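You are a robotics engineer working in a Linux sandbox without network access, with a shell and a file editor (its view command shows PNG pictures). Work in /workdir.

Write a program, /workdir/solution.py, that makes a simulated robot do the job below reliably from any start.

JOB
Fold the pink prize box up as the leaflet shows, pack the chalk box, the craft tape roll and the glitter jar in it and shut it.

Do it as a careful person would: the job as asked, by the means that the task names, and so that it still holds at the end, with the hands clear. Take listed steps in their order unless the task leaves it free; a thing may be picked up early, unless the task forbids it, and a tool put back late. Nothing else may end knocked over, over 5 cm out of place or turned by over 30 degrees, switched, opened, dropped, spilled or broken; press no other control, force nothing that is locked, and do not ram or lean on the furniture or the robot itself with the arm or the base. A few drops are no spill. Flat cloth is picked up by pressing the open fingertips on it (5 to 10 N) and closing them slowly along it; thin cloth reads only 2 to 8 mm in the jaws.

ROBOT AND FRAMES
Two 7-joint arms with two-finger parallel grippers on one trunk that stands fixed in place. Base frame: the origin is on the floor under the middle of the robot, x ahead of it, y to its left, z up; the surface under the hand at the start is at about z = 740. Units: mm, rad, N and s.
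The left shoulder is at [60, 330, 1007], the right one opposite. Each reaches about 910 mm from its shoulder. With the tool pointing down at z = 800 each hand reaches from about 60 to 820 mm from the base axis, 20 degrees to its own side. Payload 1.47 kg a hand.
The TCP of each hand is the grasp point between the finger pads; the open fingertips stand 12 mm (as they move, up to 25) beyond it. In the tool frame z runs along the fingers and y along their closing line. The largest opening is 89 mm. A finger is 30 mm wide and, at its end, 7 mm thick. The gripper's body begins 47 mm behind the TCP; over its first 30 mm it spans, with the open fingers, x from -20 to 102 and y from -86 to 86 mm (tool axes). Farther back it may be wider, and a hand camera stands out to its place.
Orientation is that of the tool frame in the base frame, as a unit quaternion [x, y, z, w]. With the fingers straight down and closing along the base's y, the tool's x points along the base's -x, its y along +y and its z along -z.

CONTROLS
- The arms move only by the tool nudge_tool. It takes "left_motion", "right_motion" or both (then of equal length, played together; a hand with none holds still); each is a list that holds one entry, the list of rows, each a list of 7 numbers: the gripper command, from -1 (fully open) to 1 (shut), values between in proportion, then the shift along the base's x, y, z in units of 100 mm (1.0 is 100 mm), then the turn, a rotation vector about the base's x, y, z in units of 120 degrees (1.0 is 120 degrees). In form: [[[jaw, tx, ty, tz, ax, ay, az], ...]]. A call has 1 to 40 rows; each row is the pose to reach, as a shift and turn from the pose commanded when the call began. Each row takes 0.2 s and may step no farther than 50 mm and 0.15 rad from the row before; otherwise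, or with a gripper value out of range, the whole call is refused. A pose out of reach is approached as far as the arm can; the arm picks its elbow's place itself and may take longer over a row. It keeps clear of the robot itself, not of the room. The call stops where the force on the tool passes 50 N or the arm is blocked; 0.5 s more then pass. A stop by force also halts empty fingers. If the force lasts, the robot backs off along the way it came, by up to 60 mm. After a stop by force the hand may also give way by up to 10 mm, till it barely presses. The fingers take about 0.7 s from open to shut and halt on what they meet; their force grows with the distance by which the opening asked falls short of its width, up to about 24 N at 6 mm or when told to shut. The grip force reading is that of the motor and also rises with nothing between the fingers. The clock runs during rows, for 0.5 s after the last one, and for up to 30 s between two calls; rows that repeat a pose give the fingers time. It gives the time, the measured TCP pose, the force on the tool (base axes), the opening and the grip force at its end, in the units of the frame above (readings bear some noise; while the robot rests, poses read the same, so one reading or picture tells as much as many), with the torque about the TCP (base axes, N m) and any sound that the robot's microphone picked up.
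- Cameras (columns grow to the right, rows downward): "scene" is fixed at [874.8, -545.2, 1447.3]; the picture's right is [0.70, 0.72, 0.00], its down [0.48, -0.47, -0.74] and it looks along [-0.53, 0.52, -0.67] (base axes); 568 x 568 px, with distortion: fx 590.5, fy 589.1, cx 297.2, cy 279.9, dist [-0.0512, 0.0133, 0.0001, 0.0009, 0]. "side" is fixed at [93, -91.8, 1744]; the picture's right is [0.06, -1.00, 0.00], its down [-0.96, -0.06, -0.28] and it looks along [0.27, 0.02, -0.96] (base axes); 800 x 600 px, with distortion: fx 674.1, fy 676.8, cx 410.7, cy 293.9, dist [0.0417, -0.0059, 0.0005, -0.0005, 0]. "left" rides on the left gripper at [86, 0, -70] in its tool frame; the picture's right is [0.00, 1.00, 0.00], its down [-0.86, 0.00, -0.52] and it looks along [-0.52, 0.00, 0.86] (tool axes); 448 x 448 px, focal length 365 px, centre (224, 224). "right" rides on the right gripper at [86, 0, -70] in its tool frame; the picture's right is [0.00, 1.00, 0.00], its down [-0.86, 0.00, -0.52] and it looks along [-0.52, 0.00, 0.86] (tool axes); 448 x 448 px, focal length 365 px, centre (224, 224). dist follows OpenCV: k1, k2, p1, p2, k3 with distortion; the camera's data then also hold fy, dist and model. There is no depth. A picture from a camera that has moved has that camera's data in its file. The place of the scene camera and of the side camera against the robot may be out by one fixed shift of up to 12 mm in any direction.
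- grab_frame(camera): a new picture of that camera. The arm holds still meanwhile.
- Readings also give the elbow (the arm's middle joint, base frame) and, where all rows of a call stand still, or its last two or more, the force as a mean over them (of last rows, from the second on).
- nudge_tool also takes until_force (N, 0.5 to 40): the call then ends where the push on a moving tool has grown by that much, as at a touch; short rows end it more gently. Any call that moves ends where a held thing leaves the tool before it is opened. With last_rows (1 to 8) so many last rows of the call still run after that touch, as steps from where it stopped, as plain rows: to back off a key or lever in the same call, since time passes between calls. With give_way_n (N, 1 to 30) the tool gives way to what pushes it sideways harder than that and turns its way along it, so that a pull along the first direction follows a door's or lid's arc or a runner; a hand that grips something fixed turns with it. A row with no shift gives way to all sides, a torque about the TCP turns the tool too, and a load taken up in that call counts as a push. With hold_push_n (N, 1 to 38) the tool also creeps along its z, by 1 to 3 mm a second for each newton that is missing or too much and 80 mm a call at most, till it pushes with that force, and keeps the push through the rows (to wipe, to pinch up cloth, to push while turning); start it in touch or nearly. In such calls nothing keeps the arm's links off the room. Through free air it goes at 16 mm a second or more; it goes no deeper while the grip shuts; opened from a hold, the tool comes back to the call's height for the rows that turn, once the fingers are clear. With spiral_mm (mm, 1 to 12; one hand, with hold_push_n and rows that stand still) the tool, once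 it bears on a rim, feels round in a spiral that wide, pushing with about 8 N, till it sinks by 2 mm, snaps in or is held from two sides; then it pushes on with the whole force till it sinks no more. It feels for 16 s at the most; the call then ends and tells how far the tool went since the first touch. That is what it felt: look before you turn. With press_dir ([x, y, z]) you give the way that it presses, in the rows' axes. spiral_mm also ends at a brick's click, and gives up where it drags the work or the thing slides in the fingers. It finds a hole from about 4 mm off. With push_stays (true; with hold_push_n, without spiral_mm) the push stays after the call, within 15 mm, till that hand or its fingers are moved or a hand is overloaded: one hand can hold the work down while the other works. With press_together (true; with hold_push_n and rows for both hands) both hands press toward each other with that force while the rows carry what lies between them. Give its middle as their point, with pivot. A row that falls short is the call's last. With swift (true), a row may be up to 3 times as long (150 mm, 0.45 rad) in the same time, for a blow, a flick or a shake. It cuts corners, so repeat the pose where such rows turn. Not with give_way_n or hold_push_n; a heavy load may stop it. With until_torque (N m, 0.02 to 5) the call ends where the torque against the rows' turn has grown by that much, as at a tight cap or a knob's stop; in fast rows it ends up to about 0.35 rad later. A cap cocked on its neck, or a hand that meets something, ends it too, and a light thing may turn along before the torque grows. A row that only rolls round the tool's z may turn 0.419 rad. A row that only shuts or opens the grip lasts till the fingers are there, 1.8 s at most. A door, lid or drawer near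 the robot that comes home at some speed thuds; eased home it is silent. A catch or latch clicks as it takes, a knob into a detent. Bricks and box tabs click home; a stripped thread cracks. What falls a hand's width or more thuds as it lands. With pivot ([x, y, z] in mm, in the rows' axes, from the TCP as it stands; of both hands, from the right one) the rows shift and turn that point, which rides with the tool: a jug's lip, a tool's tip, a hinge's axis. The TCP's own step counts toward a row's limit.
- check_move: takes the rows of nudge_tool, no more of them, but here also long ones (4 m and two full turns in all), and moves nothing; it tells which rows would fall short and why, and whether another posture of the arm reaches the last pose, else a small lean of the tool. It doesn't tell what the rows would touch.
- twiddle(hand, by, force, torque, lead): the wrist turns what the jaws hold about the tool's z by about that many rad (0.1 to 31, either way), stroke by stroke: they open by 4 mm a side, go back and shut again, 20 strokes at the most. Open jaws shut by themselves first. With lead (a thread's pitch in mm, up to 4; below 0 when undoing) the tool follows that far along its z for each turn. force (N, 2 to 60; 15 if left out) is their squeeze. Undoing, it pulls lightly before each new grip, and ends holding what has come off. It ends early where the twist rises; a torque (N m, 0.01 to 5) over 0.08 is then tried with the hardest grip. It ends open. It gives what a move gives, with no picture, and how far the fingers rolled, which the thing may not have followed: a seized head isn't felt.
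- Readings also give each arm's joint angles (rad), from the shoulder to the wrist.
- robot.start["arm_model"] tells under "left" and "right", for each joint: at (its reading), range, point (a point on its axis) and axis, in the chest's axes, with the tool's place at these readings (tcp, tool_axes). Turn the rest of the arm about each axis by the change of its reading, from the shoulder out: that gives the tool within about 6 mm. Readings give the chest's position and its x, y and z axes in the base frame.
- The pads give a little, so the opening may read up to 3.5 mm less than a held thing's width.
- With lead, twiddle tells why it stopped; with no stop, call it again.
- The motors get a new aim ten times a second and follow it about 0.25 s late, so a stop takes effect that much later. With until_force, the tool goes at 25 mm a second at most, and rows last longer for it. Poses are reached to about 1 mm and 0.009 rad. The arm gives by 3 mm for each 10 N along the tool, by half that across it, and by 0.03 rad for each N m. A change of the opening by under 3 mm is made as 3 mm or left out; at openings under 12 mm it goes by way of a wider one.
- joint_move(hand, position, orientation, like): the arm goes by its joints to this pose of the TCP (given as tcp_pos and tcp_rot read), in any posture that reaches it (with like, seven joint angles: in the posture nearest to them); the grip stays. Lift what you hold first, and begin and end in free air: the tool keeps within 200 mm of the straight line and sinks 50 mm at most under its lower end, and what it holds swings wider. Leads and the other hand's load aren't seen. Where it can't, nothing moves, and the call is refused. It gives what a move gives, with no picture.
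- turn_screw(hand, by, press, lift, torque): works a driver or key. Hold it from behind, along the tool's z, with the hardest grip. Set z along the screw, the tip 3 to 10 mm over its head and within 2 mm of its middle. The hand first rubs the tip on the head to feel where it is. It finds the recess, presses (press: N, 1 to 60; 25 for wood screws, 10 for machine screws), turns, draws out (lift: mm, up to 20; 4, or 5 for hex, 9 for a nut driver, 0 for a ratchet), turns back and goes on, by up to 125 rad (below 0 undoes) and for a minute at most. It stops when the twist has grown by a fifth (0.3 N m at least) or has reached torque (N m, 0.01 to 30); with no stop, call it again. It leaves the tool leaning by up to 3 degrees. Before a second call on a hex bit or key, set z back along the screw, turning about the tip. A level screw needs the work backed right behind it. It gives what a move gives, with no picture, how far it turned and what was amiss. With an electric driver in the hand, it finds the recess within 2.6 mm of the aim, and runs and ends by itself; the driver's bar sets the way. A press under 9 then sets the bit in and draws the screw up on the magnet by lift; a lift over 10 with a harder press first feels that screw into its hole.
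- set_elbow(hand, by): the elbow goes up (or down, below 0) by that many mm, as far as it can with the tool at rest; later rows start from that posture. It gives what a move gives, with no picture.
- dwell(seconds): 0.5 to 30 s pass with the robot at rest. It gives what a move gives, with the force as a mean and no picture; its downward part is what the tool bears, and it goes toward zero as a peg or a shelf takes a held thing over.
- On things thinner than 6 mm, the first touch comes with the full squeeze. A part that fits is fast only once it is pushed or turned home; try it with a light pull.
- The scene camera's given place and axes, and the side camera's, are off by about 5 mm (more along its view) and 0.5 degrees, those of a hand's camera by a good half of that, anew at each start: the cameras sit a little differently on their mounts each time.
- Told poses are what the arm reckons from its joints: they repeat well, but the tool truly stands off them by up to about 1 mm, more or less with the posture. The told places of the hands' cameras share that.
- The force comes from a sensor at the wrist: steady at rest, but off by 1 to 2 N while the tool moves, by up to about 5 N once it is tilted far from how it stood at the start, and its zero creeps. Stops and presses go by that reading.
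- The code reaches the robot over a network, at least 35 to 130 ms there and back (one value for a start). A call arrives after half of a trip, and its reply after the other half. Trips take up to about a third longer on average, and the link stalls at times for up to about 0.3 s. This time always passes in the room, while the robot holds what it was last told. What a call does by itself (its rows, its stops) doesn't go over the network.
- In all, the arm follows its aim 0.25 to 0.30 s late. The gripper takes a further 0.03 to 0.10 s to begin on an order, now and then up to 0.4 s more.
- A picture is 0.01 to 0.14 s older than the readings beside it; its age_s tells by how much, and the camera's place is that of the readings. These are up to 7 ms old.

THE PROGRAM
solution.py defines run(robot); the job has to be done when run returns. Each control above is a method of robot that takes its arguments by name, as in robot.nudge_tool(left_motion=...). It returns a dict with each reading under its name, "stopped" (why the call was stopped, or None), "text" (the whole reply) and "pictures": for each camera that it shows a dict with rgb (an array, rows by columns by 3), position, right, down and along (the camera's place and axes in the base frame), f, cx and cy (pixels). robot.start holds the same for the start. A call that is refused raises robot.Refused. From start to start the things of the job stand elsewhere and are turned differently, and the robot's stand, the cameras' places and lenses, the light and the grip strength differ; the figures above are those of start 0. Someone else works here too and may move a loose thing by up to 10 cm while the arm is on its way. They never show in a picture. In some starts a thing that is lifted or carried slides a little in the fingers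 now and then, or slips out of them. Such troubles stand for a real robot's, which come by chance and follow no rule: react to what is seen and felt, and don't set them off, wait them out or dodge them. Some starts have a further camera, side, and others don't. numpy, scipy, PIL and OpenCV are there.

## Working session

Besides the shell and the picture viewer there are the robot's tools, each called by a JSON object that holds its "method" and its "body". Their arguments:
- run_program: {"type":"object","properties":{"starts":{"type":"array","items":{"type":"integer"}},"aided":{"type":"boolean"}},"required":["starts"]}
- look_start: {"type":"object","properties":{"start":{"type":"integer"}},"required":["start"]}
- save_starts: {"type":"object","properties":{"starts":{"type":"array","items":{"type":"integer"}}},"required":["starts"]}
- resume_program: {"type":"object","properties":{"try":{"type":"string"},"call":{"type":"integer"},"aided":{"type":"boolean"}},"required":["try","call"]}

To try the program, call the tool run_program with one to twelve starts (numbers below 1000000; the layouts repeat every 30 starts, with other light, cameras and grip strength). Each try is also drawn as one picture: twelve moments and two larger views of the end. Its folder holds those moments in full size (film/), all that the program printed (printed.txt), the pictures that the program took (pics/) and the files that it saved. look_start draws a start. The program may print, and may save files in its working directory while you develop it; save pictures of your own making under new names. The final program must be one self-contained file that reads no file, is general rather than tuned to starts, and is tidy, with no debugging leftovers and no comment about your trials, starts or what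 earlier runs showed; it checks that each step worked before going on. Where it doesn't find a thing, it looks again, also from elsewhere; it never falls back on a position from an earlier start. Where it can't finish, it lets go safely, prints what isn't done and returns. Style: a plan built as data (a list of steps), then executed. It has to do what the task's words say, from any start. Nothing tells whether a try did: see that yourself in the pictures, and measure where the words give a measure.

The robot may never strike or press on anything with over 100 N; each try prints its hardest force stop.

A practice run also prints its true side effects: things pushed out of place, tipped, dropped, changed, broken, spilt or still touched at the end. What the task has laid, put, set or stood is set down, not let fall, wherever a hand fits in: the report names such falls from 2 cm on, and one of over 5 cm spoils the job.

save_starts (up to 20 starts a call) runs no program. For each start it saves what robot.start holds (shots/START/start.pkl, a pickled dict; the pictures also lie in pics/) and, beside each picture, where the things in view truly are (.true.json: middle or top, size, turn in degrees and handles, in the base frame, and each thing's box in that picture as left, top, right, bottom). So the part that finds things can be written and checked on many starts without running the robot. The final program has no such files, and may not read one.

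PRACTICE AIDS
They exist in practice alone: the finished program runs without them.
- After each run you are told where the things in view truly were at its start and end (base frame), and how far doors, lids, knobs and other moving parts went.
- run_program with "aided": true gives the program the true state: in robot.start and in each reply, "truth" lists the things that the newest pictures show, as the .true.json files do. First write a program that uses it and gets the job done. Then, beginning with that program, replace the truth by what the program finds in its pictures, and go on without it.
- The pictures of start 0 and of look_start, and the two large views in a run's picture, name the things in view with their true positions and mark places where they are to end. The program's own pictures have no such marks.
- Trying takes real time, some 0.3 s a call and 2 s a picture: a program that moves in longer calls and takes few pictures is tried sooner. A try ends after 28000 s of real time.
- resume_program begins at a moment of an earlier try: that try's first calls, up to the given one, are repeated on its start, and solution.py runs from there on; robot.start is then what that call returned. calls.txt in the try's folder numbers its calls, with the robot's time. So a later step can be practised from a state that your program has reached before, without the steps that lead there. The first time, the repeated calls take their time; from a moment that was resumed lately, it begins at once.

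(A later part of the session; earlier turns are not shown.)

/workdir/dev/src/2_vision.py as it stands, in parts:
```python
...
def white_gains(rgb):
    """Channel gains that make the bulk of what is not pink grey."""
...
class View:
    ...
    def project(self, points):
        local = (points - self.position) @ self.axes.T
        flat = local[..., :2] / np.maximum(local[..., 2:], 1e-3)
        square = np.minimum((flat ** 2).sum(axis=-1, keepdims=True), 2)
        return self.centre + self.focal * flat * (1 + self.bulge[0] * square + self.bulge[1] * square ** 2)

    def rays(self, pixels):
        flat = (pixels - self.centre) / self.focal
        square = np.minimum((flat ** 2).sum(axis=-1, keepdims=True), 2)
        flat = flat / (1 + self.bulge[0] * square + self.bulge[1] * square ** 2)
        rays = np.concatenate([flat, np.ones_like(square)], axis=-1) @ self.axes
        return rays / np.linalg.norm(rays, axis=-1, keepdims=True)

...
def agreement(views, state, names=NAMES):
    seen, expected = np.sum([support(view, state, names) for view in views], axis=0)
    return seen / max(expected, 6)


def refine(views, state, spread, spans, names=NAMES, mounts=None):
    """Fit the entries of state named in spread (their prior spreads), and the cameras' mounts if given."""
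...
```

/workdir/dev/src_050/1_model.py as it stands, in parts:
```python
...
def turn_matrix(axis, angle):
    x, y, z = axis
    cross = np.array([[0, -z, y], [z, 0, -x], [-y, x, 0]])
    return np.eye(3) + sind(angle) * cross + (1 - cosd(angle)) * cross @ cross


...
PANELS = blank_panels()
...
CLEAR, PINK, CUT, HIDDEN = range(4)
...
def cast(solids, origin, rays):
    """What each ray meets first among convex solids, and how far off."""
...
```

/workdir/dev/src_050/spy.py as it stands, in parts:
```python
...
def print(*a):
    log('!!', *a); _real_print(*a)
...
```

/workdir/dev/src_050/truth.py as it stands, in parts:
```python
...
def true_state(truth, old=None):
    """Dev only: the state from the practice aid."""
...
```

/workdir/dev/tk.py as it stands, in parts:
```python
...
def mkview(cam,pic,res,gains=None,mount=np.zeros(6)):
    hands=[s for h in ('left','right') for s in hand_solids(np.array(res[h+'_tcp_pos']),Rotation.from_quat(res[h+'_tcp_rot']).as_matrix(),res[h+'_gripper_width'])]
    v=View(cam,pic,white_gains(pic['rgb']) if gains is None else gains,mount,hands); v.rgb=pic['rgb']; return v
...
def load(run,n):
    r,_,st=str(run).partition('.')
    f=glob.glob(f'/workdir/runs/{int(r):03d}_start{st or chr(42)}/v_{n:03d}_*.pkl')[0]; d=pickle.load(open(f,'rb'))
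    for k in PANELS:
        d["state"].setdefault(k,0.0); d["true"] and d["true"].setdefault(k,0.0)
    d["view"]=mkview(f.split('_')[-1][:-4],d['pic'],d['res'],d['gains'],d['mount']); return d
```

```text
truly, at the start (base frame, mm): pink prize box middle [446.0, -175.0, 749.0], turned 180.0 degrees; chalk box middle [590.0, 120.0, 758.0], turned -105.0 degrees; pink prize box inside top [446.0, -177.0, 751.0], turned 180.0 degrees; craft tape roll middle [450.0, 169.0, 758.0], turned 141.0 degrees; glitter jar middle [312.0, 53.0, 760.0], turned -107.0 degrees; pink prize box back wall middle [445.0, -271.0, 749.0], turned to -0.0 degrees (shut 90.0, open 0.0); pink prize box lid middle [445.0, -361.0, 749.0], turned to 0.0 degrees (shut 90.0, open 0.0); pink prize box left back ear middle [556.0, -271.0, 749.0], turned to 0.0 degrees (shut 90.0, open 0.0); project board middle [446.0, -187.0, 744.0], turned -90.0 degrees; pink prize box right back ear middle [335.0, -270.0, 749.0], turned to 0.0 degrees (shut 90.0, open 0.0); pink prize box left lid wing middle [545.0, -365.0, 749.0], turned to 0.0 degrees (shut 90.0, open 0.0); pink prize box right lid wing middle [345.0, -364.0, 749.0], turned to 0.0 degrees (shut 90.0, open 0.0); pink prize box inner wall middle [447.0, -25.0, 749.0], turned to 0.0 degrees (shut 90.0, open 0.0); pink prize box left side middle [557.0, -176.0, 749.0], turned to 0.0 degrees (shut 90.0, open 0.0); pink prize box lid flap middle [445.0, -447.0, 749.0], turned to 0.0 degrees (shut 90.0, open 0.0); pink prize box right side middle [335.0, -175.0, 749.0], turned to 0.0 degrees (shut 90.0, open 0.0)
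truly, at the end (base frame, mm): pink prize box middle [453.0, -93.0, 749.0], turned -179.0 degrees; chalk box middle [454.0, -96.0, 761.0], turned -89.0 degrees; pink prize box inside top [453.0, -95.0, 751.0], turned -179.0 degrees; craft tape roll middle [407.0, -97.0, 761.0], turned 140.0 degrees; glitter jar middle [501.0, -96.0, 763.0], turned -107.0 degrees; pink prize box wall top middle [452.0, -25.0, 798.0], turned to 86.8 degrees (shut 90.0, open 0.0); pink prize box left front ear middle [509.0, -24.0, 774.0], turned to 89.6 degrees (shut 90.0, open 0.0); pink prize box front wall middle [452.0, -21.0, 774.0], turned to 89.4 degrees (shut 90.0, open 0.0); pink prize box inner wall middle [452.0, -29.0, 774.0], turned to 92.4 degrees (shut 90.0, open 0.0); pink prize box lid flap middle [452.0, -33.0, 772.0], turned to 84.7 degrees (shut 90.0, open 0.0); pink prize box right front ear middle [395.0, -26.0, 774.0], turned to 89.6 degrees (shut 90.0, open 0.0); pink prize box lid middle [453.0, -100.0, 795.0], turned to 94.9 degrees (shut 90.0, open 0.0); pink prize box left side middle [539.0, -92.0, 774.0], turned to 90.0 degrees (shut 90.0, open 0.0); pink prize box left lid wing middle [534.0, -97.0, 776.0], turned to 91.7 degrees (shut 90.0, open 0.0); pink prize box back wall middle [453.0, -166.0, 774.0], turned to 87.5 degrees (shut 90.0, open 0.0); pink prize box left back ear middle [513.0, -161.0, 773.0], turned to 89.4 degrees (shut 90.0, open 0.0)
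truly, parts that move: pink prize box back wall turns from 90 (shut) to 0 (open) degrees: -0 at the start, -1.3 to 90.5 on the way, 87.5 at the end; pink prize box lid turns from 90 (shut) to 0 (open) degrees: 0 at the start, -3.1 to 94.9 on the way, 94.9 at the end; pink prize box left back ear turns from 90 (shut) to 0 (open) degrees: 0 at the start, -60 to 148.3 on the way, 89.4 at the end; pink prize box right back ear turns from 90 (shut) to 0 (open) degrees: 0 at the start, -27.1 to 149.2 on the way, 89.4 at the end; pink prize box left lid wing turns from 90 (shut) to 0 (open) degrees: 0 at the start, 0 to 154.8 on the way, 91.7 at the end; pink prize box right lid wing turns from 90 (shut) to 0 (open) degrees: 0 at the start, 0 to 153.9 on the way, 91.5 at the end; pink prize box inner wall turns from 90 (shut) to 0 (open) degrees: 0 at the start, 0 to 108.5 on the way, 92.4 at the end; pink prize box left side turns from 90 (shut) to 0 (open) degrees: 0 at the start, 0 to 155.1 on the way, 90 at the end
The box is packed and shut.

start 147: the program ran to its end; ended at 785 s after 397 calls; force stops 0; side effects: none; picture: runs/052_start147/film.png
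truly, at the start (base frame, mm): pink prize box middle [450.0, -97.0, 749.0], turned -179.0 degrees; chalk box middle [532.0, 142.0, 758.0], turned -74.0 degrees; pink prize box inside top [450.0, -99.0, 751.0], turned -179.0 degrees; craft tape roll middle [401.0, 135.0, 758.0], turned 145.0 degrees; glitter jar middle [314.0, 74.0, 760.0], turned -159.0 degrees; pink prize box back wall middle [452.0, -193.0, 749.0], turned to -0.0 degrees (shut 90.0, open 0.0); pink prize box lid middle [454.0, -283.0, 749.0], turned to 0.0 degrees (shut 90.0, open 0.0); pink prize box left back ear middle [563.0, -189.0, 749.0], turned to 0.0 degrees (shut 90.0, open 0.0); pink prize box left lid wing middle [554.0, -284.0, 749.0], turned to 0.0 degrees (shut 90.0, open 0.0); pink prize box right back ear middle [342.0, -195.0, 749.0], turned to 0.0 degrees (shut 90.0, open 0.0); project board middle [450.0, -109.0, 744.0], turned -89.0 degrees; pink prize box right lid wing middle [354.0, -288.0, 749.0], turned to 0.0 degrees (shut 90.0, open 0.0); pink prize box lid flap middle [456.0, -369.0, 749.0], turned to 0.0 degrees (shut 90.0, open 0.0); pink prize box left side middle [561.0, -94.0, 749.0], turned to 0.0 degrees (shut 90.0, open 0.0); pink prize box right side middle [339.0, -99.0, 749.0], turned to 0.0 degrees (shut 90.0, open 0.0); pink prize box front wall middle [448.0, -1.0, 749.0], turned to -0.0 degrees (shut 90.0, open 0.0)
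truly, at the end (base frame, mm): pink prize box middle [451.0, -93.0, 749.0], turned -178.0 degrees; chalk box middle [452.0, -96.0, 761.0], turned -88.0 degrees; pink prize box inside top [451.0, -95.0, 751.0], turned -178.0 degrees; craft tape roll middle [405.0, -97.0, 761.0], turned 144.0 degrees; glitter jar middle [500.0, -95.0, 763.0], turned -159.0 degrees; pink prize box wall top middle [449.0, -24.0, 798.0], turned to 89.2 degrees (shut 90.0, open 0.0); pink prize box left front ear middle [506.0, -23.0, 774.0], turned to 89.6 degrees (shut 90.0, open 0.0); pink prize box front wall middle [449.0, -21.0, 774.0], turned to 89.4 degrees (shut 90.0, open 0.0); pink prize box inner wall middle [449.0, -28.0, 774.0], turned to 89.9 degrees (shut 90.0, open 0.0); pink prize box lid flap middle [449.0, -33.0, 773.0], turned to 85.2 degrees (shut 90.0, open 0.0); pink prize box right front ear middle [392.0, -27.0, 774.0], turned to 89.6 degrees (shut 90.0, open 0.0); pink prize box lid middle [452.0, -100.0, 795.0], turned to 94.5 degrees (shut 90.0, open 0.0); pink prize box left side middle [538.0, -90.0, 774.0], turned to 90.0 degrees (shut 90.0, open 0.0); pink prize box left lid wing middle [533.0, -95.0, 777.0], turned to 90.5 degrees (shut 90.0, open 0.0); pink prize box back wall middle [454.0, -166.0, 774.0], turned to 87.5 degrees (shut 90.0, open 0.0); pink prize box left back ear middle [513.0, -159.0, 773.0], turned to 89.4 degrees (shut 90.0, open 0.0)
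truly, parts that move: pink prize box back wall turns from 90 (shut) to 0 (open) degrees: -0 at the start, -0.2 to 90.5 on the way, 87.5 at the end; pink prize box lid turns from 90 (shut) to 0 (open) degrees: 0 at the start, -3.1 to 94.5 on the way, 94.5 at the end; pink prize box left back ear turns from 90 (shut) to 0 (open) degrees: 0 at the start, -62.9 to 148.9 on the way, 89.4 at the end; pink prize box left lid wing turns from 90 (shut) to 0 (open) degrees: 0 at the start, 0 to 156.2 on the way, 90.5 at the end; pink prize box right back ear turns from 90 (shut) to 0 (open) degrees: 0 at the start, -43.6 to 149.8 on the way, 89.4 at the end; pink prize box right lid wing turns from 90 (shut) to 0 (open) degrees: 0 at the start, 0 to 153.9 on the way, 91.9 at the end; pink prize box lid flap turns from 90 (shut) to 0 (open) degrees: 0 at the start, 0 to 105.1 on the way, 85.2 at the end; pink prize box left side turns from 90 (shut) to 0 (open) degrees: 0 at the start, 0 to 156 on the way, 90 at the end
The box is packed and shut.

start 149: the program ran to its end; ended at 783 s after 389 calls; force stops 0; side effects: none; picture: runs/052_start149/film.png
truly, at the start (base frame, mm): pink prize box middle [405.0, -141.0, 749.0], turned -179.0 degrees; chalk box middle [301.0, 137.0, 758.0], turned 38.0 degrees; pink prize box inside top [405.0, -142.0, 751.0], turned -179.0 degrees; craft tape roll middle [522.0, 178.0, 758.0], turned 61.0 degrees; glitter jar middle [409.0, 102.0, 760.0], turned -143.0 degrees; pink prize box left side middle [515.0, -139.0, 749.0], turned to 0.0 degrees (shut 90.0, open 0.0); pink prize box inner wall middle [403.0, 9.0, 749.0], turned to 0.0 degrees (shut 90.0, open 0.0); project board middle [405.0, -152.0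, 744.0], turned -89.0 degrees; pink prize box front wall middle [403.0, -45.0, 749.0], turned to -0.0 degrees (shut 90.0, open 0.0); pink prize box left front ear middle [514.0, -42.0, 749.0], turned to -0.0 degrees (shut 90.0, open 0.0); pink prize box wall top middle [403.0, -18.0, 749.0], turned to -0.0 degrees (shut 90.0, open 0.0); pink prize box back wall middle [406.0, -236.0, 749.0], turned to -0.0 degrees (shut 90.0, open 0.0); pink prize box left back ear middle [516.0, -234.0, 749.0], turned to 0.0 degrees (shut 90.0, open 0.0); pink prize box right side middle [294.0, -142.0, 749.0], turned to 0.0 degrees (shut 90.0, open 0.0); prize box leaflet middle [707.0, -152.0, 873.0], turned -82.0 degrees; pink prize box right front ear middle [293.0, -45.0, 749.0], turned to -0.0 degrees (shut 90.0, open 0.0)
truly, at the end (base frame, mm): pink prize box middle [440.0, -92.0, 749.0], turned -177.0 degrees; chalk box middle [440.0, -92.0, 761.0], turned 93.0 degrees; pink prize box inside top [440.0, -93.0, 751.0], turned -177.0 degrees; craft tape roll middle [395.0, -96.0, 761.0], turned 92.0 degrees; glitter jar middle [490.0, -90.0, 763.0], turned -143.0 degrees; pink prize box wall top middle [437.0, -23.0, 798.0], turned to 83.5 degrees (shut 90.0, open 0.0); pink prize box left front ear middle [494.0, -20.0, 774.0], turned to 89.6 degrees (shut 90.0, open 0.0); pink prize box front wall middle [436.0, -20.0, 774.0], turned to 89.4 degrees (shut 90.0, open 0.0); pink prize box inner wall middle [437.0, -27.0, 775.0], turned to 95.6 degrees (shut 90.0, open 0.0); pink prize box lid flap middle [437.0, -32.0, 773.0], turned to 84.9 degrees (shut 90.0, open 0.0); pink prize box right front ear middle [379.0, -26.0, 774.0], turned to 89.6 degrees (shut 90.0,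 open 0.0); pink prize box lid middle [440.0, -99.0, 795.0], turned to 94.8 degrees (shut 90.0, open 0.0); pink prize box left side middle [527.0, -87.0, 774.0], turned to 89.9 degrees (shut 90.0, open 0.0); pink prize box left lid wing middle [522.0, -92.0, 777.0], turned to 89.6 degrees (shut 90.0, open 0.0); pink prize box back wall middle [444.0, -164.0, 774.0], turned to 87.5 degrees (shut 90.0, open 0.0); pink prize box left back ear middle [503.0, -157.0, 774.0], turned to 89.4 degrees (shut 90.0, open 0.0)
truly, parts that move: pink prize box left side turns from 90 (shut) to 0 (open) degrees: 0 at the start, 0 to 152 on the way, 89.9 at the end; pink prize box inner wall turns from 90 (shut) to 0 (open) degrees: 0 at the start, 0 to 109.1 on the way, 95.6 at the end; pink prize box front wall turns from 90 (shut) to 0 (open) degrees: -0 at the start, -0.1 to 90.6 on the way, 89.4 at the end; pink prize box left front ear turns from 90 (shut) to 0 (open) degrees: -0 at the start, -49.1 to 151.3 on the way, 89.6 at the end; pink prize box wall top turns from 90 (shut) to 0 (open) degrees: -0 at the start, -0.1 to 97.5 on the way, 83.5 at the end; pink prize box back wall turns from 90 (shut) to 0 (open) degrees: -0 at the start, -0.2 to 90.5 on the way, 87.5 at the end; pink prize box left back ear turns from 90 (shut) to 0 (open) degrees: 0 at the start, -49.1 to 148.8 on the way, 89.4 at the end; pink prize box right side turns from 90 (shut) to 0 (open) degrees: 0 at the start, 0 to 146.2 on the way, 89.6 at the end
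The box is packed and shut.

start 150: the program ran to its end; ended at 166 s after 95 calls; force stops 0; side effects: none; picture: runs/052_start150/film.png
truly, at the start (base frame, mm): pink prize box middle [402.0, -148.0, 749.0], turned 179.0 degrees; chalk box middle [289.0, 131.0, 758.0], turned 120.0 degrees; pink prize box inside top [402.0, -150.0, 751.0], turned 179.0 degrees; craft tape roll middle [384.0, 150.0, 758.0], turned -35.0 degrees; glitter jar middle [291.0, 49.0, 760.0], turned 150.0 degrees; pink prize box back wall middle [400.0, -244.0, 749.0], turned to -0.0 degrees (shut 90.0, open 0.0); project board middle [401.0, -160.0, 744.0], turned -91.0 degrees; pink prize box left back ear middle [510.0, -245.0, 749.0], turned to 0.0 degrees (shut 90.0, open 0.0); pink prize box left side middle [512.0, -150.0, 749.0], turned to 0.0 degrees (shut 90.0, open 0.0); pink prize box lid middle [398.0, -334.0, 749.0], turned to 0.0 degrees (shut 90.0, open 0.0); pink prize box right back ear middle [290.0, -241.0, 749.0], turned to 0.0 degrees (shut 90.0, open 0.0); pink prize box right side middle [291.0, -146.0, 749.0], turned to 0.0 degrees (shut 90.0, open 0.0); pink prize box front wall middle [403.0, -52.0, 749.0], turned to -0.0 degrees (shut 90.0, open 0.0); pink prize box left lid wing middle [499.0, -339.0, 749.0], turned to 0.0 degrees (shut 90.0, open 0.0); pink prize box inner wall middle [404.0, 2.0, 749.0], turned to 0.0 degrees (shut 90.0, open 0.0); pink prize box right lid wing middle [298.0, -336.0, 749.0], turned to 0.0 degrees (shut 90.0, open 0.0)
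truly, at the end (base frame, mm): pink prize box middle [402.0, -149.0, 749.0], turned 179.0 degrees; chalk box middle [290.0, 131.0, 758.0], turned 120.0 degrees; pink prize box inside top [402.0, -151.0, 751.0], turned 179.0 degrees; craft tape roll middle [384.0, 149.0, 758.0], turned -35.0 degrees; glitter jar middle [291.0, 49.0, 760.0], turned 150.0 degrees; pink prize box lid flap middle [398.0, -421.0, 749.0], turned to 0.0 degrees (shut 90.0, open 0.0); pink prize box inner wall middle [405.0, 1.0, 750.0], turned to -0.0 degrees (shut 90.0, open 0.0); pink prize box wall top middle [405.0, -26.0, 750.0], turned to -0.0 degrees (shut 90.0, open 0.0); pink prize box left lid wing middle [499.0, -340.0, 749.0], turned to -0.0 degrees (shut 90.0, open 0.0); pink prize box left front ear middle [515.0, -53.0, 750.0], turned to 0.0 degrees (shut 90.0, open 0.0); pink prize box front wall middle [404.0, -53.0, 749.0], turned to 0.0 degrees (shut 90.0, open 0.0); pink prize box lid middle [399.0, -335.0, 749.0], turned to -0.0 degrees (shut 90.0, open 0.0); pink prize box right front ear middle [294.0, -50.0, 750.0], turned to 0.0 degrees (shut 90.0, open 0.0); pink prize box right lid wing middle [299.0, -336.0, 749.0], turned to 0.0 degrees (shut 90.0, open 0.0); pink prize box left back ear middle [511.0, -246.0, 749.0], turned to -0.0 degrees (shut 90.0, open 0.0); pink prize box left side middle [513.0, -151.0, 749.0], turned to 0.0 degrees (shut 90.0, open 0.0)
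truly, parts that move: pink prize box back wall turns from 90 (shut) to 0 (open) degrees: -0 at the start, -0 to -0 on the way, 0 at the end; pink prize box left back ear turns from 90 (shut) to 0 (open) degrees: 0 at the start, 0 to 0 on the way, -0 at the end; pink prize box left side turns from 90 (shut) to 0 (open) degrees: 0 at the start, 0 to 0 on the way, 0 at the end; pink prize box lid turns from 90 (shut) to 0 (open) degrees: 0 at the start, 0 to 0 on the way, -0 at the end; pink prize box right back ear turns from 90 (shut) to 0 (open) degrees: 0 at the start, 0 to 0 on the way, -0 at the end; pink prize box right side turns from 90 (shut) to 0 (open) degrees: 0 at the start, 0 to 0 on the way, 0 at the end; pink prize box front wall turns from 90 (shut) to 0 (open) degrees: -0 at the start, -0 to -0 on the way, 0 at the end; pink prize box left lid wing turns from 90 (shut) to 0 (open) degrees: 0 at the start, 0 to 0 on the way, -0 at the end
fold the near side up: the box does not look as it should
fold the near side up: the box does not look as it should
fold the near side up: the box does not look as it should
fold the near side up: the box does not look as it should
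Not done: fold the near side up; fold the far side up; fold the far back ear in; fold the near back ear in; fold the far front ear in; fold the near front ear in; fold the front wall up; roll the inner wall over and lock it; bring the tray within reach of both hands; fold the back wall up; fold the near wing in; fold the far wing in; fold the flap in; set the box on its floor; pack the chalk box; pack the craft tape roll; pack the glitter jar; shut the lid
```

```bash
cd /workdir && ls runs/052_start150 runs/052_start150/pics | head -90 | tr '\n' ' '; echo; cat runs/052_start150/calls.txt | tr '\n' ';' | cut -c1-2500
```

```text
runs/052_start150: calls.txt film film.png pics printed.txt solution.py  runs/052_start150/pics: 000_left.json 000_left.png 000_right.json 000_right.png 000_scene.json 000_scene.png 000_side.json 000_side.png 001_scene.json 001_scene.png 002_right.json 002_right.png 003_left.json 003_left.png 004_side.json 004_side.png 011_left.json 011_left.png 012_right.json 012_right.png 015_left.json 015_left.png 016_right.json 016_right.png 018_left.json 018_left.png 019_right.json 019_right.png 021_left.json 021_left.png 022_right.json 022_right.png 025_left.json 025_left.png 026_right.json 026_right.png 031_left.json 031_left.png 039_right.json 039_right.png 041_right.json 041_right.png 052_left.json 052_left.png 054_right.json 054_right.png 062_right.json 062_right.png 064_right.json 064_right.png 075_left.json 075_left.png 077_right.json 077_right.png 085_right.json 085_right.png 087_right.json 087_right.png 097_left.json 097_left.png 100_right.json 100_right.png 107_right.json 107_right.png 109_right.json 109_right.png 
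1 0.1 s grab_frame;2 0.2 s grab_frame;3 0.4 s grab_frame;4 0.5 s grab_frame;5 6.0 s nudge_tool;6 11.4 s nudge_tool;7 12.8 s joint_move;8 14.1 s joint_move;9 14.2 s grab_frame;10 14.3 s grab_frame;11 24.1 s nudge_tool;12 24.2 s grab_frame;13 24.4 s grab_frame;14 27.4 s nudge_tool;15 27.5 s grab_frame;16 27.6 s grab_frame;17 28.9 s nudge_tool;18 28.9 s grab_frame;19 29.0 s grab_frame;20 32.5 s nudge_tool;21 32.5 s grab_frame;22 32.7 s grab_frame;23 35.9 s nudge_tool;24 38.3 s nudge_tool;25 39.7 s nudge_tool;26 39.7 s grab_frame;27 44.3 s nudge_tool;28 47.4 s nudge_tool;29 48.8 s nudge_tool;30 50.2 s nudge_tool;31 51.9 s nudge_tool;32 52.0 s grab_frame;33 53.5 s nudge_tool;34 53.6 s grab_frame;35 56.4 s nudge_tool;36 57.4 s nudge_tool;37 58.3 s nudge_tool;38 59.9 s nudge_tool;39 64.2 s nudge_tool;40 67.4 s nudge_tool;41 70.4 s nudge_tool;42 70.4 s grab_frame;43 73.5 s nudge_tool;44 73.6 s grab_frame;45 77.2 s nudge_tool;46 80.3 s nudge_tool;47 82.3 s nudge_tool;48 83.7 s nudge_tool;49 85.0 s nudge_tool;50 85.0 s grab_frame;51 86.8 s nudge_tool;52 86.8 s grab_frame;53 89.7 s nudge_tool;54 90.8 s nudge_tool;55 91.6 s nudge_tool;56 92.4 s nudge_tool;57 96.2 s nudge_tool;58 99.4 s nudge_tool;59 102.4 s nudge_tool;60 102.5 s grab_frame;61 105.6 s nudge_tool;62 105.7 s grab_frame;63 109.3 s nudge_tool;64 112.4 s nudge_tool;65 113.8 s nudge_tool;66 115.2 s nudge_tool;67 116.5 s nudge_tool;68 116.6 s grab_frame;69 118.3 s nudge_tool;70 118.3 s grab_frame;71 121.3 s nudge_tool;72 122.5 s nudge_tool;73 123.2 s nudge_tool;74 124.0 s nudge_tool;75 127.8 s nudge_tool;76 131.0 s nudge_tool;77 134.0 s nudge_tool;78 134.1 s grab_frame;79 137.1 s nudge_tool;80 137.2 s grab_frame;81 140.8 s nudge_tool;82 143.9 s nudge_tool;83 145.3 s nudge_tool;84 146.7 s nudge_tool;85 148.7 s nudge_tool;86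 148.8 s grab_frame;87 150.4 s nudge_tool;88 150.5 s grab_frame;89 153.5 s nudge_tool;90 154.5 s nudge_tool;91 155.3 s nudge_tool;92 156.9 s nudge_tool;93 161.2 s nudge_tool;94 164.4 s nudge_tool;95 165.5 s joint_move;
```

View /workdir/runs/052_start150/film.png

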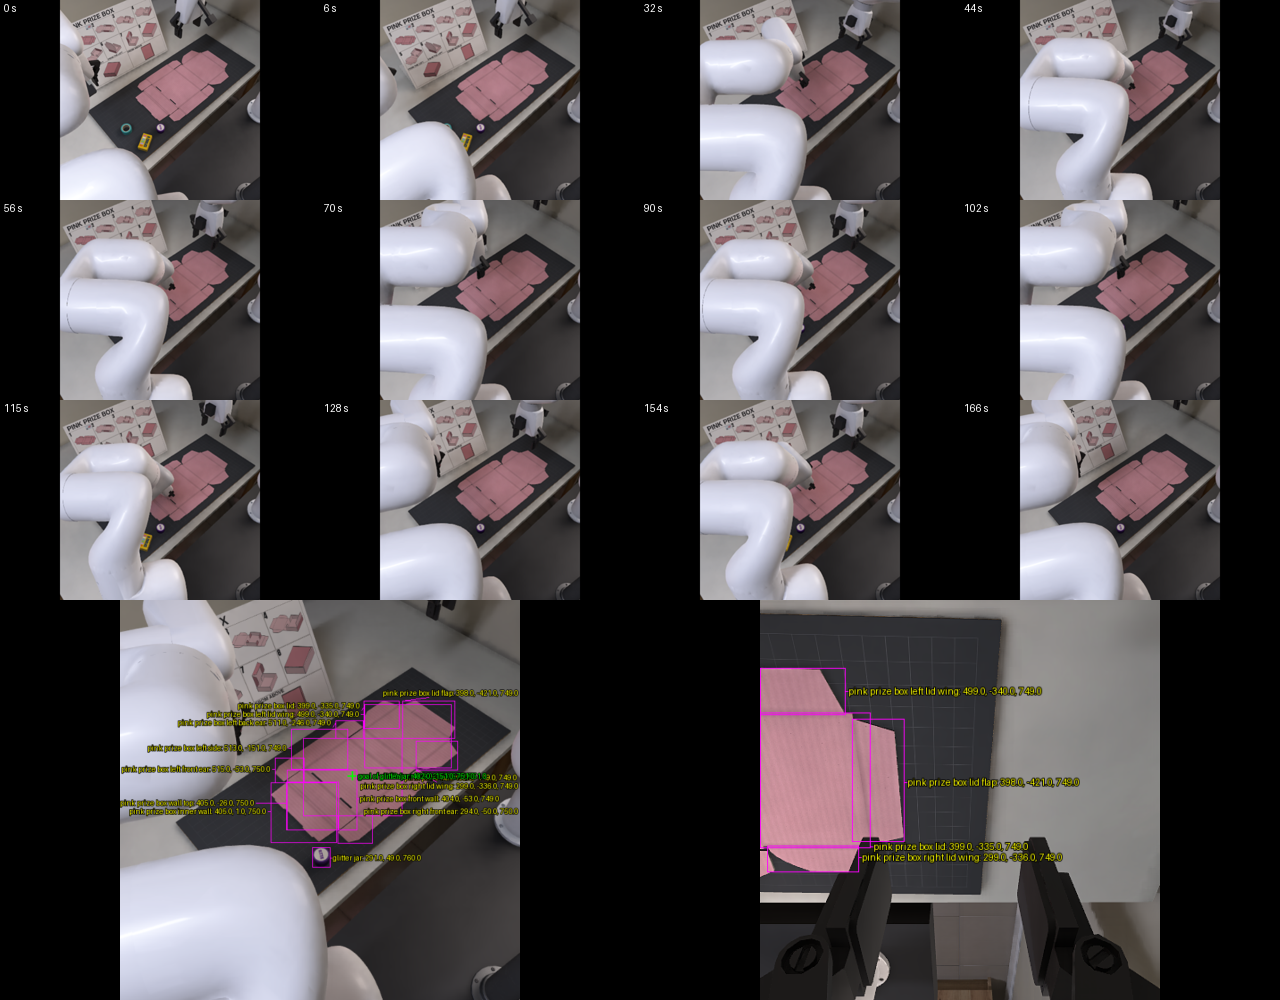

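```bash
cd /workdir && python3 - <<'EOF'
from PIL import Image
import json
d='runs/052_start150/pics/'
names=['012_right','019_right','026_right','039_right','041_right','031_left']
im=Image.new('RGB',(448*3,448*2))
for k,n in enumerate(names):
    im.paste(Image.open(d+n+'.png'),(448*(k%3),448*(k//3)))
im.save('dev/m150.png')
print(open(d+'039_right.json').read()[:900])
EOF
```

```text
{"position": [376.2, -360.1, 989.3], "right": [-0.9997, 0.0231, -0.0005], "down": [0.0195, 0.8521, 0.523], "along": [0.0125, 0.5228, -0.8523], "f": 364.7, "cx": 224.0, "cy": 224.0, "age_s": 0.021}
```

View /workdir/dev/m150.png

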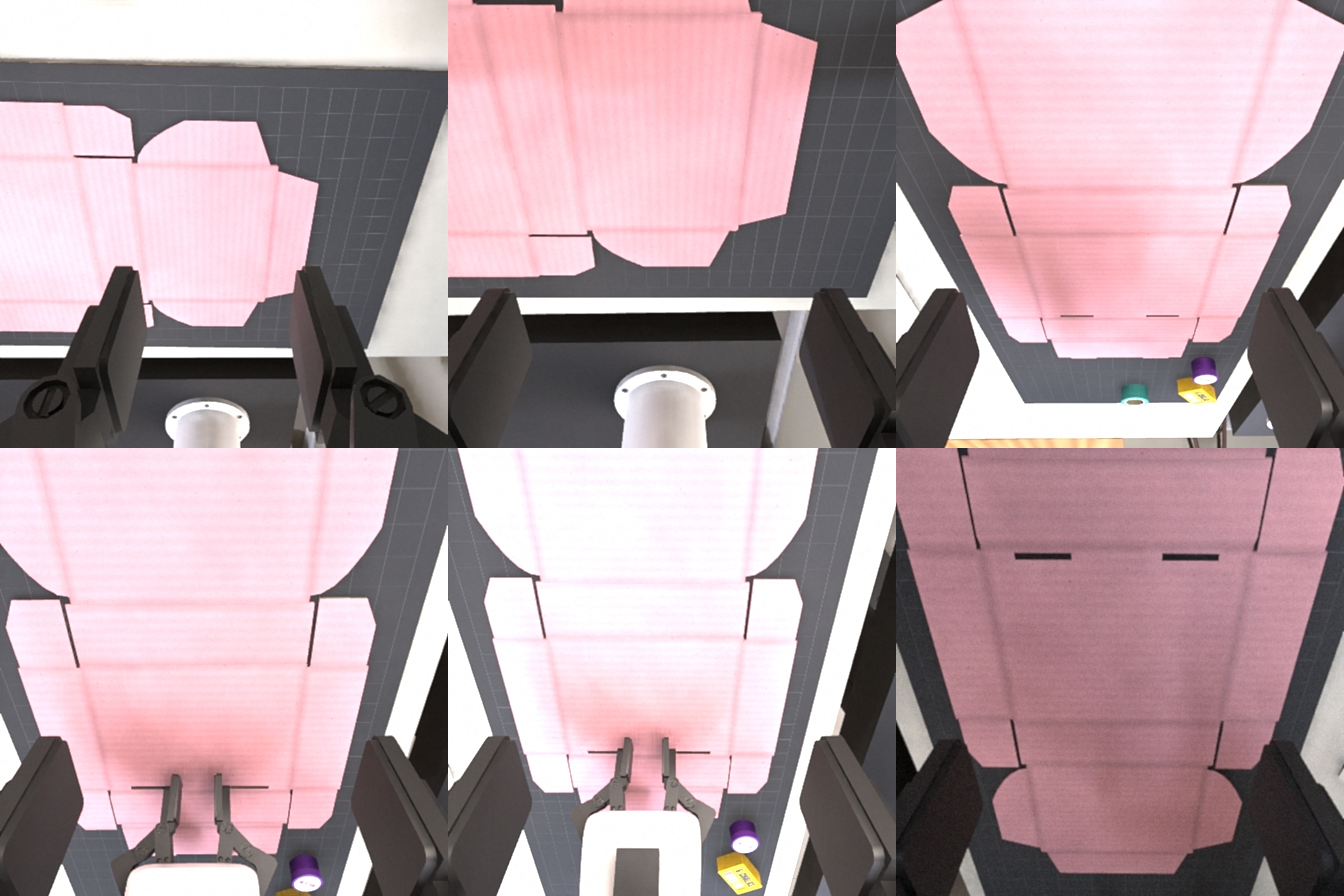

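```bash
cd /workdir; ls shots | sort -n | tr '\n' ' '; echo; cat dev/rg.py; echo ------; cat dev/tk.py; echo -----; cat dev/it.py; ls -d runs/04[1-4]* | tr '\n' ' '; df -h /workdir | tail -1
```

```text
0 1 2 3 4 5 6 7 8 9 10 11 12 13 14 15 16 17 18 19 20 21 22 23 24 25 26 27 28 29 
"""rg.py TAG RUN... : re-run the tracker on saved looks, store errors"""
from tk import *
import re,os
from multiprocessing import Pool
def one(f):
    d=pickle.load(open(f,'rb'))
    if d.get('ranges') is None or not d['true']: return None
    for k in PANELS: d['state'].setdefault(k,0.0); d['true'].setdefault(k,0.0)
    v=mkview(f.split('_')[-1][:-4],d['pic'],d['res'],d['gains'],d['mount'])
    gs=d['ranges'] or [{}]
    sts=[track([v],d['state'],d['play'],g,24) for g in gs]; fits=[agreement([v],s) for s in sts]
    st=sts[int(np.argmax(fits))]; T=d['true']
    return f[14:],max(fits),[st[k]-T[k] for k in('x','y','yaw')],{n:(st[n],T[n]) for g in gs for n,x in g.items() if isinstance(x,tuple)}
if __name__=='__main__':
    fs=sorted(f for r in sys.argv[2:] for f in glob.glob(f'/workdir/runs/{int(r):03d}_start*/v_*.pkl'))
    with Pool(2) as p: R=[r for r in p.map(one,fs,8) if r]
    pickle.dump(R,open(f'/tmp/rg_{sys.argv[1]}.pkl','wb'))
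    E=np.array([r[2] for r in R]); a=np.array([r[1] for r in R])
    print(len(R),'rms',np.sqrt((E**2).mean(0)).round(2),'max',abs(E).max(0).round(1),'agree min/5%/mean',a.min().round(2),np.percentile(a,5).round(2),a.mean().round(3))
    print([(r[0][:-4],SHORT[n],round(s),round(t)) for r in R for n,(s,t) in r[3].items() if abs(s-t)>4.5 and not (n=='back' and t>85 and s<60)][:30])
------
import sys,pickle,glob,time,numpy as np,cv2
sys.path.insert(0,'/workdir/dev')
exec(open('/workdir/dev/src/1_model.py').read()+open('/workdir/dev/src/2_vision.py').read())
exec(open('/workdir/dev/src/truth.py').read())
def mkview(cam,pic,res,gains=None,mount=np.zeros(6)):
    hands=[s for h in ('left','right') for s in hand_solids(np.array(res[h+'_tcp_pos']),Rotation.from_quat(res[h+'_tcp_rot']).as_matrix(),res[h+'_gripper_width'])]
    v=View(cam,pic,white_gains(pic['rgb']) if gains is None else gains,mount,hands); v.rgb=pic['rgb']; return v
def draw(view,state,k=1.5):
    im=cv2.resize(np.ascontiguousarray(view.rgb[:,:,::-1]),None,fx=k,fy=k,interpolation=cv2.INTER_CUBIC)
    e=expected_edges(view,state); p=view.project(placed(e,panel_frames(state))); m=match_edges(view,p,e.normals,3)
    for q,n,d in zip(p,e.normals,m):
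        cv2.circle(im,tuple(((q*k-0.5)*16).astype(int)),24,(0,255,0) if abs(d)<2 else (0,0,255),-1,cv2.LINE_AA,4)
    return im
def tile(ims,cols,out='/workdir/dev/m1.png'):
    ims=list(ims)
    while len(ims)%cols: ims.append(ims[0]*0)
    cv2.imwrite(out,np.vstack([np.hstack(ims[i:i+cols]) for i in range(0,len(ims),cols)]))
def load(run,n):
    r,_,st=str(run).partition('.')
    f=glob.glob(f'/workdir/runs/{int(r):03d}_start{st or chr(42)}/v_{n:03d}_*.pkl')[0]; d=pickle.load(open(f,'rb'))
    for k in PANELS:
        d["state"].setdefault(k,0.0); d["true"] and d["true"].setdefault(k,0.0)
    d["view"]=mkview(f.split('_')[-1][:-4],d['pic'],d['res'],d['gains'],d['mount']); return d
-----
"""it.py RUN... : item finder on saved views against the truth"""
from tk import *
import os
res={}
for r in sys.argv[1:]:
  for f in sorted(glob.glob(f'/workdir/runs/{int(r):03d}_start*/v_*_*t.pkl')):
    run=f.split('/')[-2].replace('_start','.'); n=int(os.path.basename(f)[2:5]); d=load(run,n); v=d['view']
    for it in ITEMS:
        t=d['items'].get(it.name); s=find_item(v,it,d['state']['z'])
        if s is None or t is None: continue
        e=np.linalg.norm(s.centre[:2]-t['centre'][:2]); res.setdefault(it.name,[]).append((e,s.misfit))
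        if s.lie!=FLAT or t['tilt']>20: print(run,n,it.name,'lie',s.lie,'tilt',t['tilt'],'err %.1f mis %.1f yaw %.0f'%(e,s.misfit,s.yaw))
for k,x in res.items(): x=np.array(x); print(k,len(x),np.percentile(x,[50,90,99],axis=0).T.round(1).tolist())
runs/041_start33 runs/041_start36 runs/041_start38 runs/041_start43 runs/041_start44 runs/041_start47 runs/041_start50 runs/041_start52 runs/041_start54 runs/041_start55 runs/041_start57 runs/041_start59 runs/042_start36 runs/043_start36 runs/044_start36 runs/044_start41 runs/044_start42 runs/044_start48 runs/044_start59 runs/044_start63 /dev/vda        252G  4.4G   77G   6% /
```

{"method": "save_starts", "body": {"starts": [150,200,201,202,203,204,205,206,207,208,209,210,211,212,213,214,215,216,217,218]}}

```text
shots/150: start.pkl, pics/000_scene.true.json, pics/000_right.true.json, pics/000_left.true.json, pics/000_side.true.json
shots/200: start.pkl, pics/000_scene.true.json, pics/000_right.true.json, pics/000_left.true.json, pics/000_side.true.json
shots/201: start.pkl, pics/000_scene.true.json, pics/000_right.true.json, pics/000_left.true.json, pics/000_side.true.json
shots/202: start.pkl, pics/000_scene.true.json, pics/000_right.true.json, pics/000_left.true.json, pics/000_side.true.json
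shots/203: start.pkl, pics/000_scene.true.json, pics/000_right.true.json, pics/000_left.true.json, pics/000_side.true.json
shots/204: start.pkl, pics/000_scene.true.json, pics/000_right.true.json, pics/000_left.true.json, pics/000_side.true.json
shots/205: start.pkl, pics/000_scene.true.json, pics/000_right.true.json, pics/000_left.true.json, pics/000_side.true.json
shots/206: start.pkl, pics/000_scene.true.json, pics/000_right.true.json, pics/000_left.true.json, pics/000_side.true.json
shots/207: start.pkl, pics/000_scene.true.json, pics/000_right.true.json, pics/000_left.true.json, pics/000_side.true.json
shots/208: start.pkl, pics/000_scene.true.json, pics/000_right.true.json, pics/000_left.true.json, pics/000_side.true.json
shots/209: start.pkl, pics/000_scene.true.json, pics/000_right.true.json, pics/000_left.true.json, pics/000_side.true.json
shots/210: start.pkl, pics/000_scene.true.json, pics/000_right.true.json, pics/000_left.true.json, pics/000_side.true.json
shots/211: start.pkl, pics/000_scene.true.json, pics/000_right.true.json, pics/000_left.true.json, pics/000_side.true.json
shots/212: start.pkl, pics/000_scene.true.json, pics/000_right.true.json, pics/000_left.true.json, pics/000_side.true.json
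shots/213: start.pkl, pics/000_scene.true.json, pics/000_right.true.json, pics/000_left.true.json, pics/000_side.true.json
shots/214: start.pkl, pics/000_scene.true.json, pics/000_right.true.json, pics/000_left.true.json, pics/000_side.true.json
shots/215: start.pkl, pics/000_scene.true.json, pics/000_right.true.json, pics/000_left.true.json, pics/000_side.true.json
shots/216: start.pkl, pics/000_scene.true.json, pics/000_right.true.json, pics/000_left.true.json, pics/000_side.true.json
shots/217: start.pkl, pics/000_scene.true.json, pics/000_right.true.json, pics/000_left.true.json, pics/000_side.true.json
shots/218: start.pkl, pics/000_scene.true.json, pics/000_right.true.json, pics/000_left.true.json, pics/000_side.true.json
```

{"method": "save_starts", "body": {"starts": [219,220,221,222,223,224,225,226,227,228,229,230,231,232,233,234,235,236,237,238]}}

```text
shots/219: start.pkl, pics/000_scene.true.json, pics/000_right.true.json, pics/000_left.true.json, pics/000_side.true.json
shots/220: start.pkl, pics/000_scene.true.json, pics/000_right.true.json, pics/000_left.true.json, pics/000_side.true.json
shots/221: start.pkl, pics/000_scene.true.json, pics/000_right.true.json, pics/000_left.true.json, pics/000_side.true.json
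shots/222: start.pkl, pics/000_scene.true.json, pics/000_right.true.json, pics/000_left.true.json, pics/000_side.true.json
shots/223: start.pkl, pics/000_scene.true.json, pics/000_right.true.json, pics/000_left.true.json, pics/000_side.true.json
shots/224: start.pkl, pics/000_scene.true.json, pics/000_right.true.json, pics/000_left.true.json, pics/000_side.true.json
shots/225: start.pkl, pics/000_scene.true.json, pics/000_right.true.json, pics/000_left.true.json, pics/000_side.true.json
shots/226: start.pkl, pics/000_scene.true.json, pics/000_right.true.json, pics/000_left.true.json, pics/000_side.true.json
shots/227: start.pkl, pics/000_scene.true.json, pics/000_right.true.json, pics/000_left.true.json, pics/000_side.true.json
shots/228: start.pkl, pics/000_scene.true.json, pics/000_right.true.json, pics/000_left.true.json, pics/000_side.true.json
shots/229: start.pkl, pics/000_scene.true.json, pics/000_right.true.json, pics/000_left.true.json, pics/000_side.true.json
shots/230: start.pkl, pics/000_scene.true.json, pics/000_right.true.json, pics/000_left.true.json, pics/000_side.true.json
shots/231: start.pkl, pics/000_scene.true.json, pics/000_right.true.json, pics/000_left.true.json, pics/000_side.true.json
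shots/232: start.pkl, pics/000_scene.true.json, pics/000_right.true.json, pics/000_left.true.json, pics/000_side.true.json
shots/233: start.pkl, pics/000_scene.true.json, pics/000_right.true.json, pics/000_left.true.json, pics/000_side.true.json
shots/234: start.pkl, pics/000_scene.true.json, pics/000_right.true.json, pics/000_left.true.json, pics/000_side.true.json
shots/235: start.pkl, pics/000_scene.true.json, pics/000_right.true.json, pics/000_left.true.json, pics/000_side.true.json
shots/236: start.pkl, pics/000_scene.true.json, pics/000_right.true.json, pics/000_left.true.json, pics/000_side.true.json
shots/237: start.pkl, pics/000_scene.true.json, pics/000_right.true.json, pics/000_left.true.json, pics/000_side.true.json
shots/238: start.pkl, pics/000_scene.true.json, pics/000_right.true.json, pics/000_left.true.json, pics/000_side.true.json
```

{"method": "save_starts", "body": {"starts": [239,240,241,242,243,244,245,246,247,248,249,250,251,252,253,254,255,256,257,258]}}

```text
shots/239: start.pkl, pics/000_scene.true.json, pics/000_right.true.json, pics/000_left.true.json, pics/000_side.true.json
shots/240: start.pkl, pics/000_scene.true.json, pics/000_right.true.json, pics/000_left.true.json, pics/000_side.true.json
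shots/241: start.pkl, pics/000_scene.true.json, pics/000_right.true.json, pics/000_left.true.json, pics/000_side.true.json
shots/242: start.pkl, pics/000_scene.true.json, pics/000_right.true.json, pics/000_left.true.json, pics/000_side.true.json
shots/243: start.pkl, pics/000_scene.true.json, pics/000_right.true.json, pics/000_left.true.json, pics/000_side.true.json
shots/244: start.pkl, pics/000_scene.true.json, pics/000_right.true.json, pics/000_left.true.json, pics/000_side.true.json
shots/245: start.pkl, pics/000_scene.true.json, pics/000_right.true.json, pics/000_left.true.json, pics/000_side.true.json
shots/246: start.pkl, pics/000_scene.true.json, pics/000_right.true.json, pics/000_left.true.json, pics/000_side.true.json
shots/247: start.pkl, pics/000_scene.true.json, pics/000_right.true.json, pics/000_left.true.json, pics/000_side.true.json
shots/248: start.pkl, pics/000_scene.true.json, pics/000_right.true.json, pics/000_left.true.json, pics/000_side.true.json
shots/249: start.pkl, pics/000_scene.true.json, pics/000_right.true.json, pics/000_left.true.json, pics/000_side.true.json
shots/250: start.pkl, pics/000_scene.true.json, pics/000_right.true.json, pics/000_left.true.json, pics/000_side.true.json
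shots/251: start.pkl, pics/000_scene.true.json, pics/000_right.true.json, pics/000_left.true.json, pics/000_side.true.json
shots/252: start.pkl, pics/000_scene.true.json, pics/000_right.true.json, pics/000_left.true.json, pics/000_side.true.json
shots/253: start.pkl, pics/000_scene.true.json, pics/000_right.true.json, pics/000_left.true.json, pics/000_side.true.json
shots/254: start.pkl, pics/000_scene.true.json, pics/000_right.true.json, pics/000_left.true.json, pics/000_side.true.json
shots/255: start.pkl, pics/000_scene.true.json, pics/000_right.true.json, pics/000_left.true.json, pics/000_side.true.json
shots/256: start.pkl, pics/000_scene.true.json, pics/000_right.true.json, pics/000_left.true.json, pics/000_side.true.json
shots/257: start.pkl, pics/000_scene.true.json, pics/000_right.true.json, pics/000_left.true.json, pics/000_side.true.json
shots/258: start.pkl, pics/000_scene.true.json, pics/000_right.true.json, pics/000_left.true.json, pics/000_side.true.json
```

```bash
cd /workdir/dev && cat src/truth.py && cat > expo.py <<'EOF'
"""expo.py : card colour, clipping, grain and fit in the start pictures of all saved starts"""
from tk import *
import json,os
from multiprocessing import Pool
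def truth_of(n):
    T=None
    for f in glob.glob(f'/workdir/shots/{n}/pics/*.true.json'):
        t=json.load(open(f)); T=true_state(t if isinstance(t,list) else t.get('things',t),T)
    return {**dict.fromkeys(PANELS,0.0),**T}
def one(n):
    s=pickle.load(open(f'/workdir/shots/{n}/start.pkl','rb')); T=truth_of(n); out=[]
    for cam in ('left','right'):
        v=mkview(cam,s['pictures'][cam],s); g=white_gains(v.rgb)
        P=np.array([(u,w,3) for u in range(-75,76,5) for w in range(-270,165,5)],float)@turn_matrix((0,0,1),T['yaw']).T+[T['x'],T['y'],T['z']]
        p=v.project(P); ok=((p>3)&(p<444)).all(1); p=p[ok]
        if len(p)>50:
            k,_=cast(v.hands,v.position,v.rays(p)); p=p[k==CLEAR].astype(int)
        c=v.rgb[p[:,1],p[:,0]].astype(float) if len(p)>30 else np.zeros((1,3))
        grey=v.rgb[:,:,1].astype(np.float32); grain=np.median(abs(grey-cv2.medianBlur(v.rgb[:,:,1].copy(),5)))
        st=refine([v],T,{'x':6,'y':6,'yaw':1},(10,6,3))
        out.append((n,cam,np.median(c,0).astype(int).tolist(),round(float((c[:,0]>=250).mean()),2),g.round(2).tolist(),float(grain),round(agreement([v],st),2),len(p)))
    return out
if __name__=='__main__':
    ns=sorted(int(x) for x in os.listdir('/workdir/shots'))
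    with Pool(2) as p: R=[r for o in p.map(one,ns) for r in o if r[-1]>30]
    R.sort(key=lambda r:sum(r[2])); print(len(R))
    for r in R[:8]+R[-14:]: print(*r)
    print('worst fits'); [print(*r) for r in sorted(R,key=lambda r:r[6])[:8]]
EOF
python3 expo.py
```

```text
TRUE_NAMES = {'back wall': 'back', 'left back ear': 'far back ear', 'right back ear': 'near back ear', 'left side': 'far side', 'right side': 'near side', 'lid': 'lid', 'left lid wing': 'far wing', 'right lid wing': 'near wing', 'front wall': 'front', 'lid flap': 'flap', 'wall top': 'rim', 'inner wall': 'inner', 'left front ear': 'far front ear', 'right front ear': 'near front ear'}
SHORT = {'back': 'B', 'far back ear': 'bF', 'near back ear': 'bN', 'far side': 'SF', 'near side': 'SN', 'lid': 'lid', 'far wing': 'wF', 'near wing': 'wN', 'front': 'F', 'flap': 'flap', 'rim': 'T', 'inner': 'I', 'far front ear': 'fF', 'near front ear': 'fN', 'floor': 'rock'}


def true_state(truth, old=None):
    """Dev only: the state from the practice aid."""
    state = dict(old or {n: 0.0 for n in PANELS})
    by = {t['name'].replace('pink prize box ', ''): t for t in truth}
    box = by.get('pink prize box')
    if box: state['floor'] = float(box['tilt'])
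    for k, n in TRUE_NAMES.items():
        if k in by: state[n] = by[k]['now'] - (state['floor'] if n == 'back' else 0)
    if not box: return state
    state['z'] = 748.0
    rock = state['floor']
    if rock > 25 or 'yaw' not in state or True:
        state['yaw'] = wrap(box['yaw'] - 180)
    mids = {'left side': (86.5, 0), 'right side': (-86.5, 0), 'front wall': (0, 72), 'back wall': (0, -72), 'lid': (0, -120), 'lid flap': (0, -252.5), 'wall top': (0, 120), 'inner wall': (0, 126), 'left lid wing': (81.5, -186.3), 'right lid wing': (-81.5, -186.3)}
    if 'back wall' not in by:
        mids = {k: p for k, p in mids.items() if k in ('left side', 'right side', 'front wall', 'wall top', 'inner wall')}
    if 'front wall' not in by:
        mids = {k: p for k, p in mids.items() if k not in ('wall top', 'inner wall')}
    if 'lid' not in by: mids.pop('lid flap', None)
    if 'wall top' not in by: mids.pop('inner wall', None)
    frames = panel_frames({**state, 'x': 0, 'y': 0, 'yaw': 0})
    A, Bm = [frames['floor'][0] @ (0, 0, 1.5) + frames['floor'][1]], [box['centre']]
    for k, p in mids.items():
        if k in by and 'wing' not in k:
            t, s = frames[TRUE_NAMES[k]]; A.append(t @ (*p, 1.5) + s); Bm.append(by[k]['pivot'])
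    A, Bm = np.array(A)[:, :2], np.array(Bm)[:, :2]
    a, b = A - A.mean(0), Bm - Bm.mean(0)
    w = 100.0 ** 2
    state['yaw'] = np.degrees(np.arctan2((a[:, 0] * b[:, 1] - a[:, 1] * b[:, 0]).sum() + w * sind(state['yaw']), (a * b).sum() + w * cosd(state['yaw'])))
    state['x'], state['y'] = Bm.mean(0) - turn_matrix((0, 0, 1), state['yaw'])[:2, :2] @ A.mean(0)
    return state

multiprocessing.pool.RemoteTraceback: 
"""
Traceback (most recent call last):
  File "/workdir/dev/expo.py", line 18, in one
    c=v.rgb[p[:,1],p[:,0]].astype(float) if len(p)>30 else np.zeros((1,3))
      ~~~~~^^^^^^^^^^^^^^^
IndexError: arrays used as indices must be of integer (or boolean) type
"""

The above exception was the direct cause of the following exception:

Traceback (most recent call last):
  File "/workdir/dev/expo.py", line 25, in <module>
    with Pool(2) as p: R=[r for o in p.map(one,ns) for r in o if r[-1]>30]
                                     ~~~~~^^^^^^^^
IndexError: arrays used as indices must be of integer (or boolean) type
```

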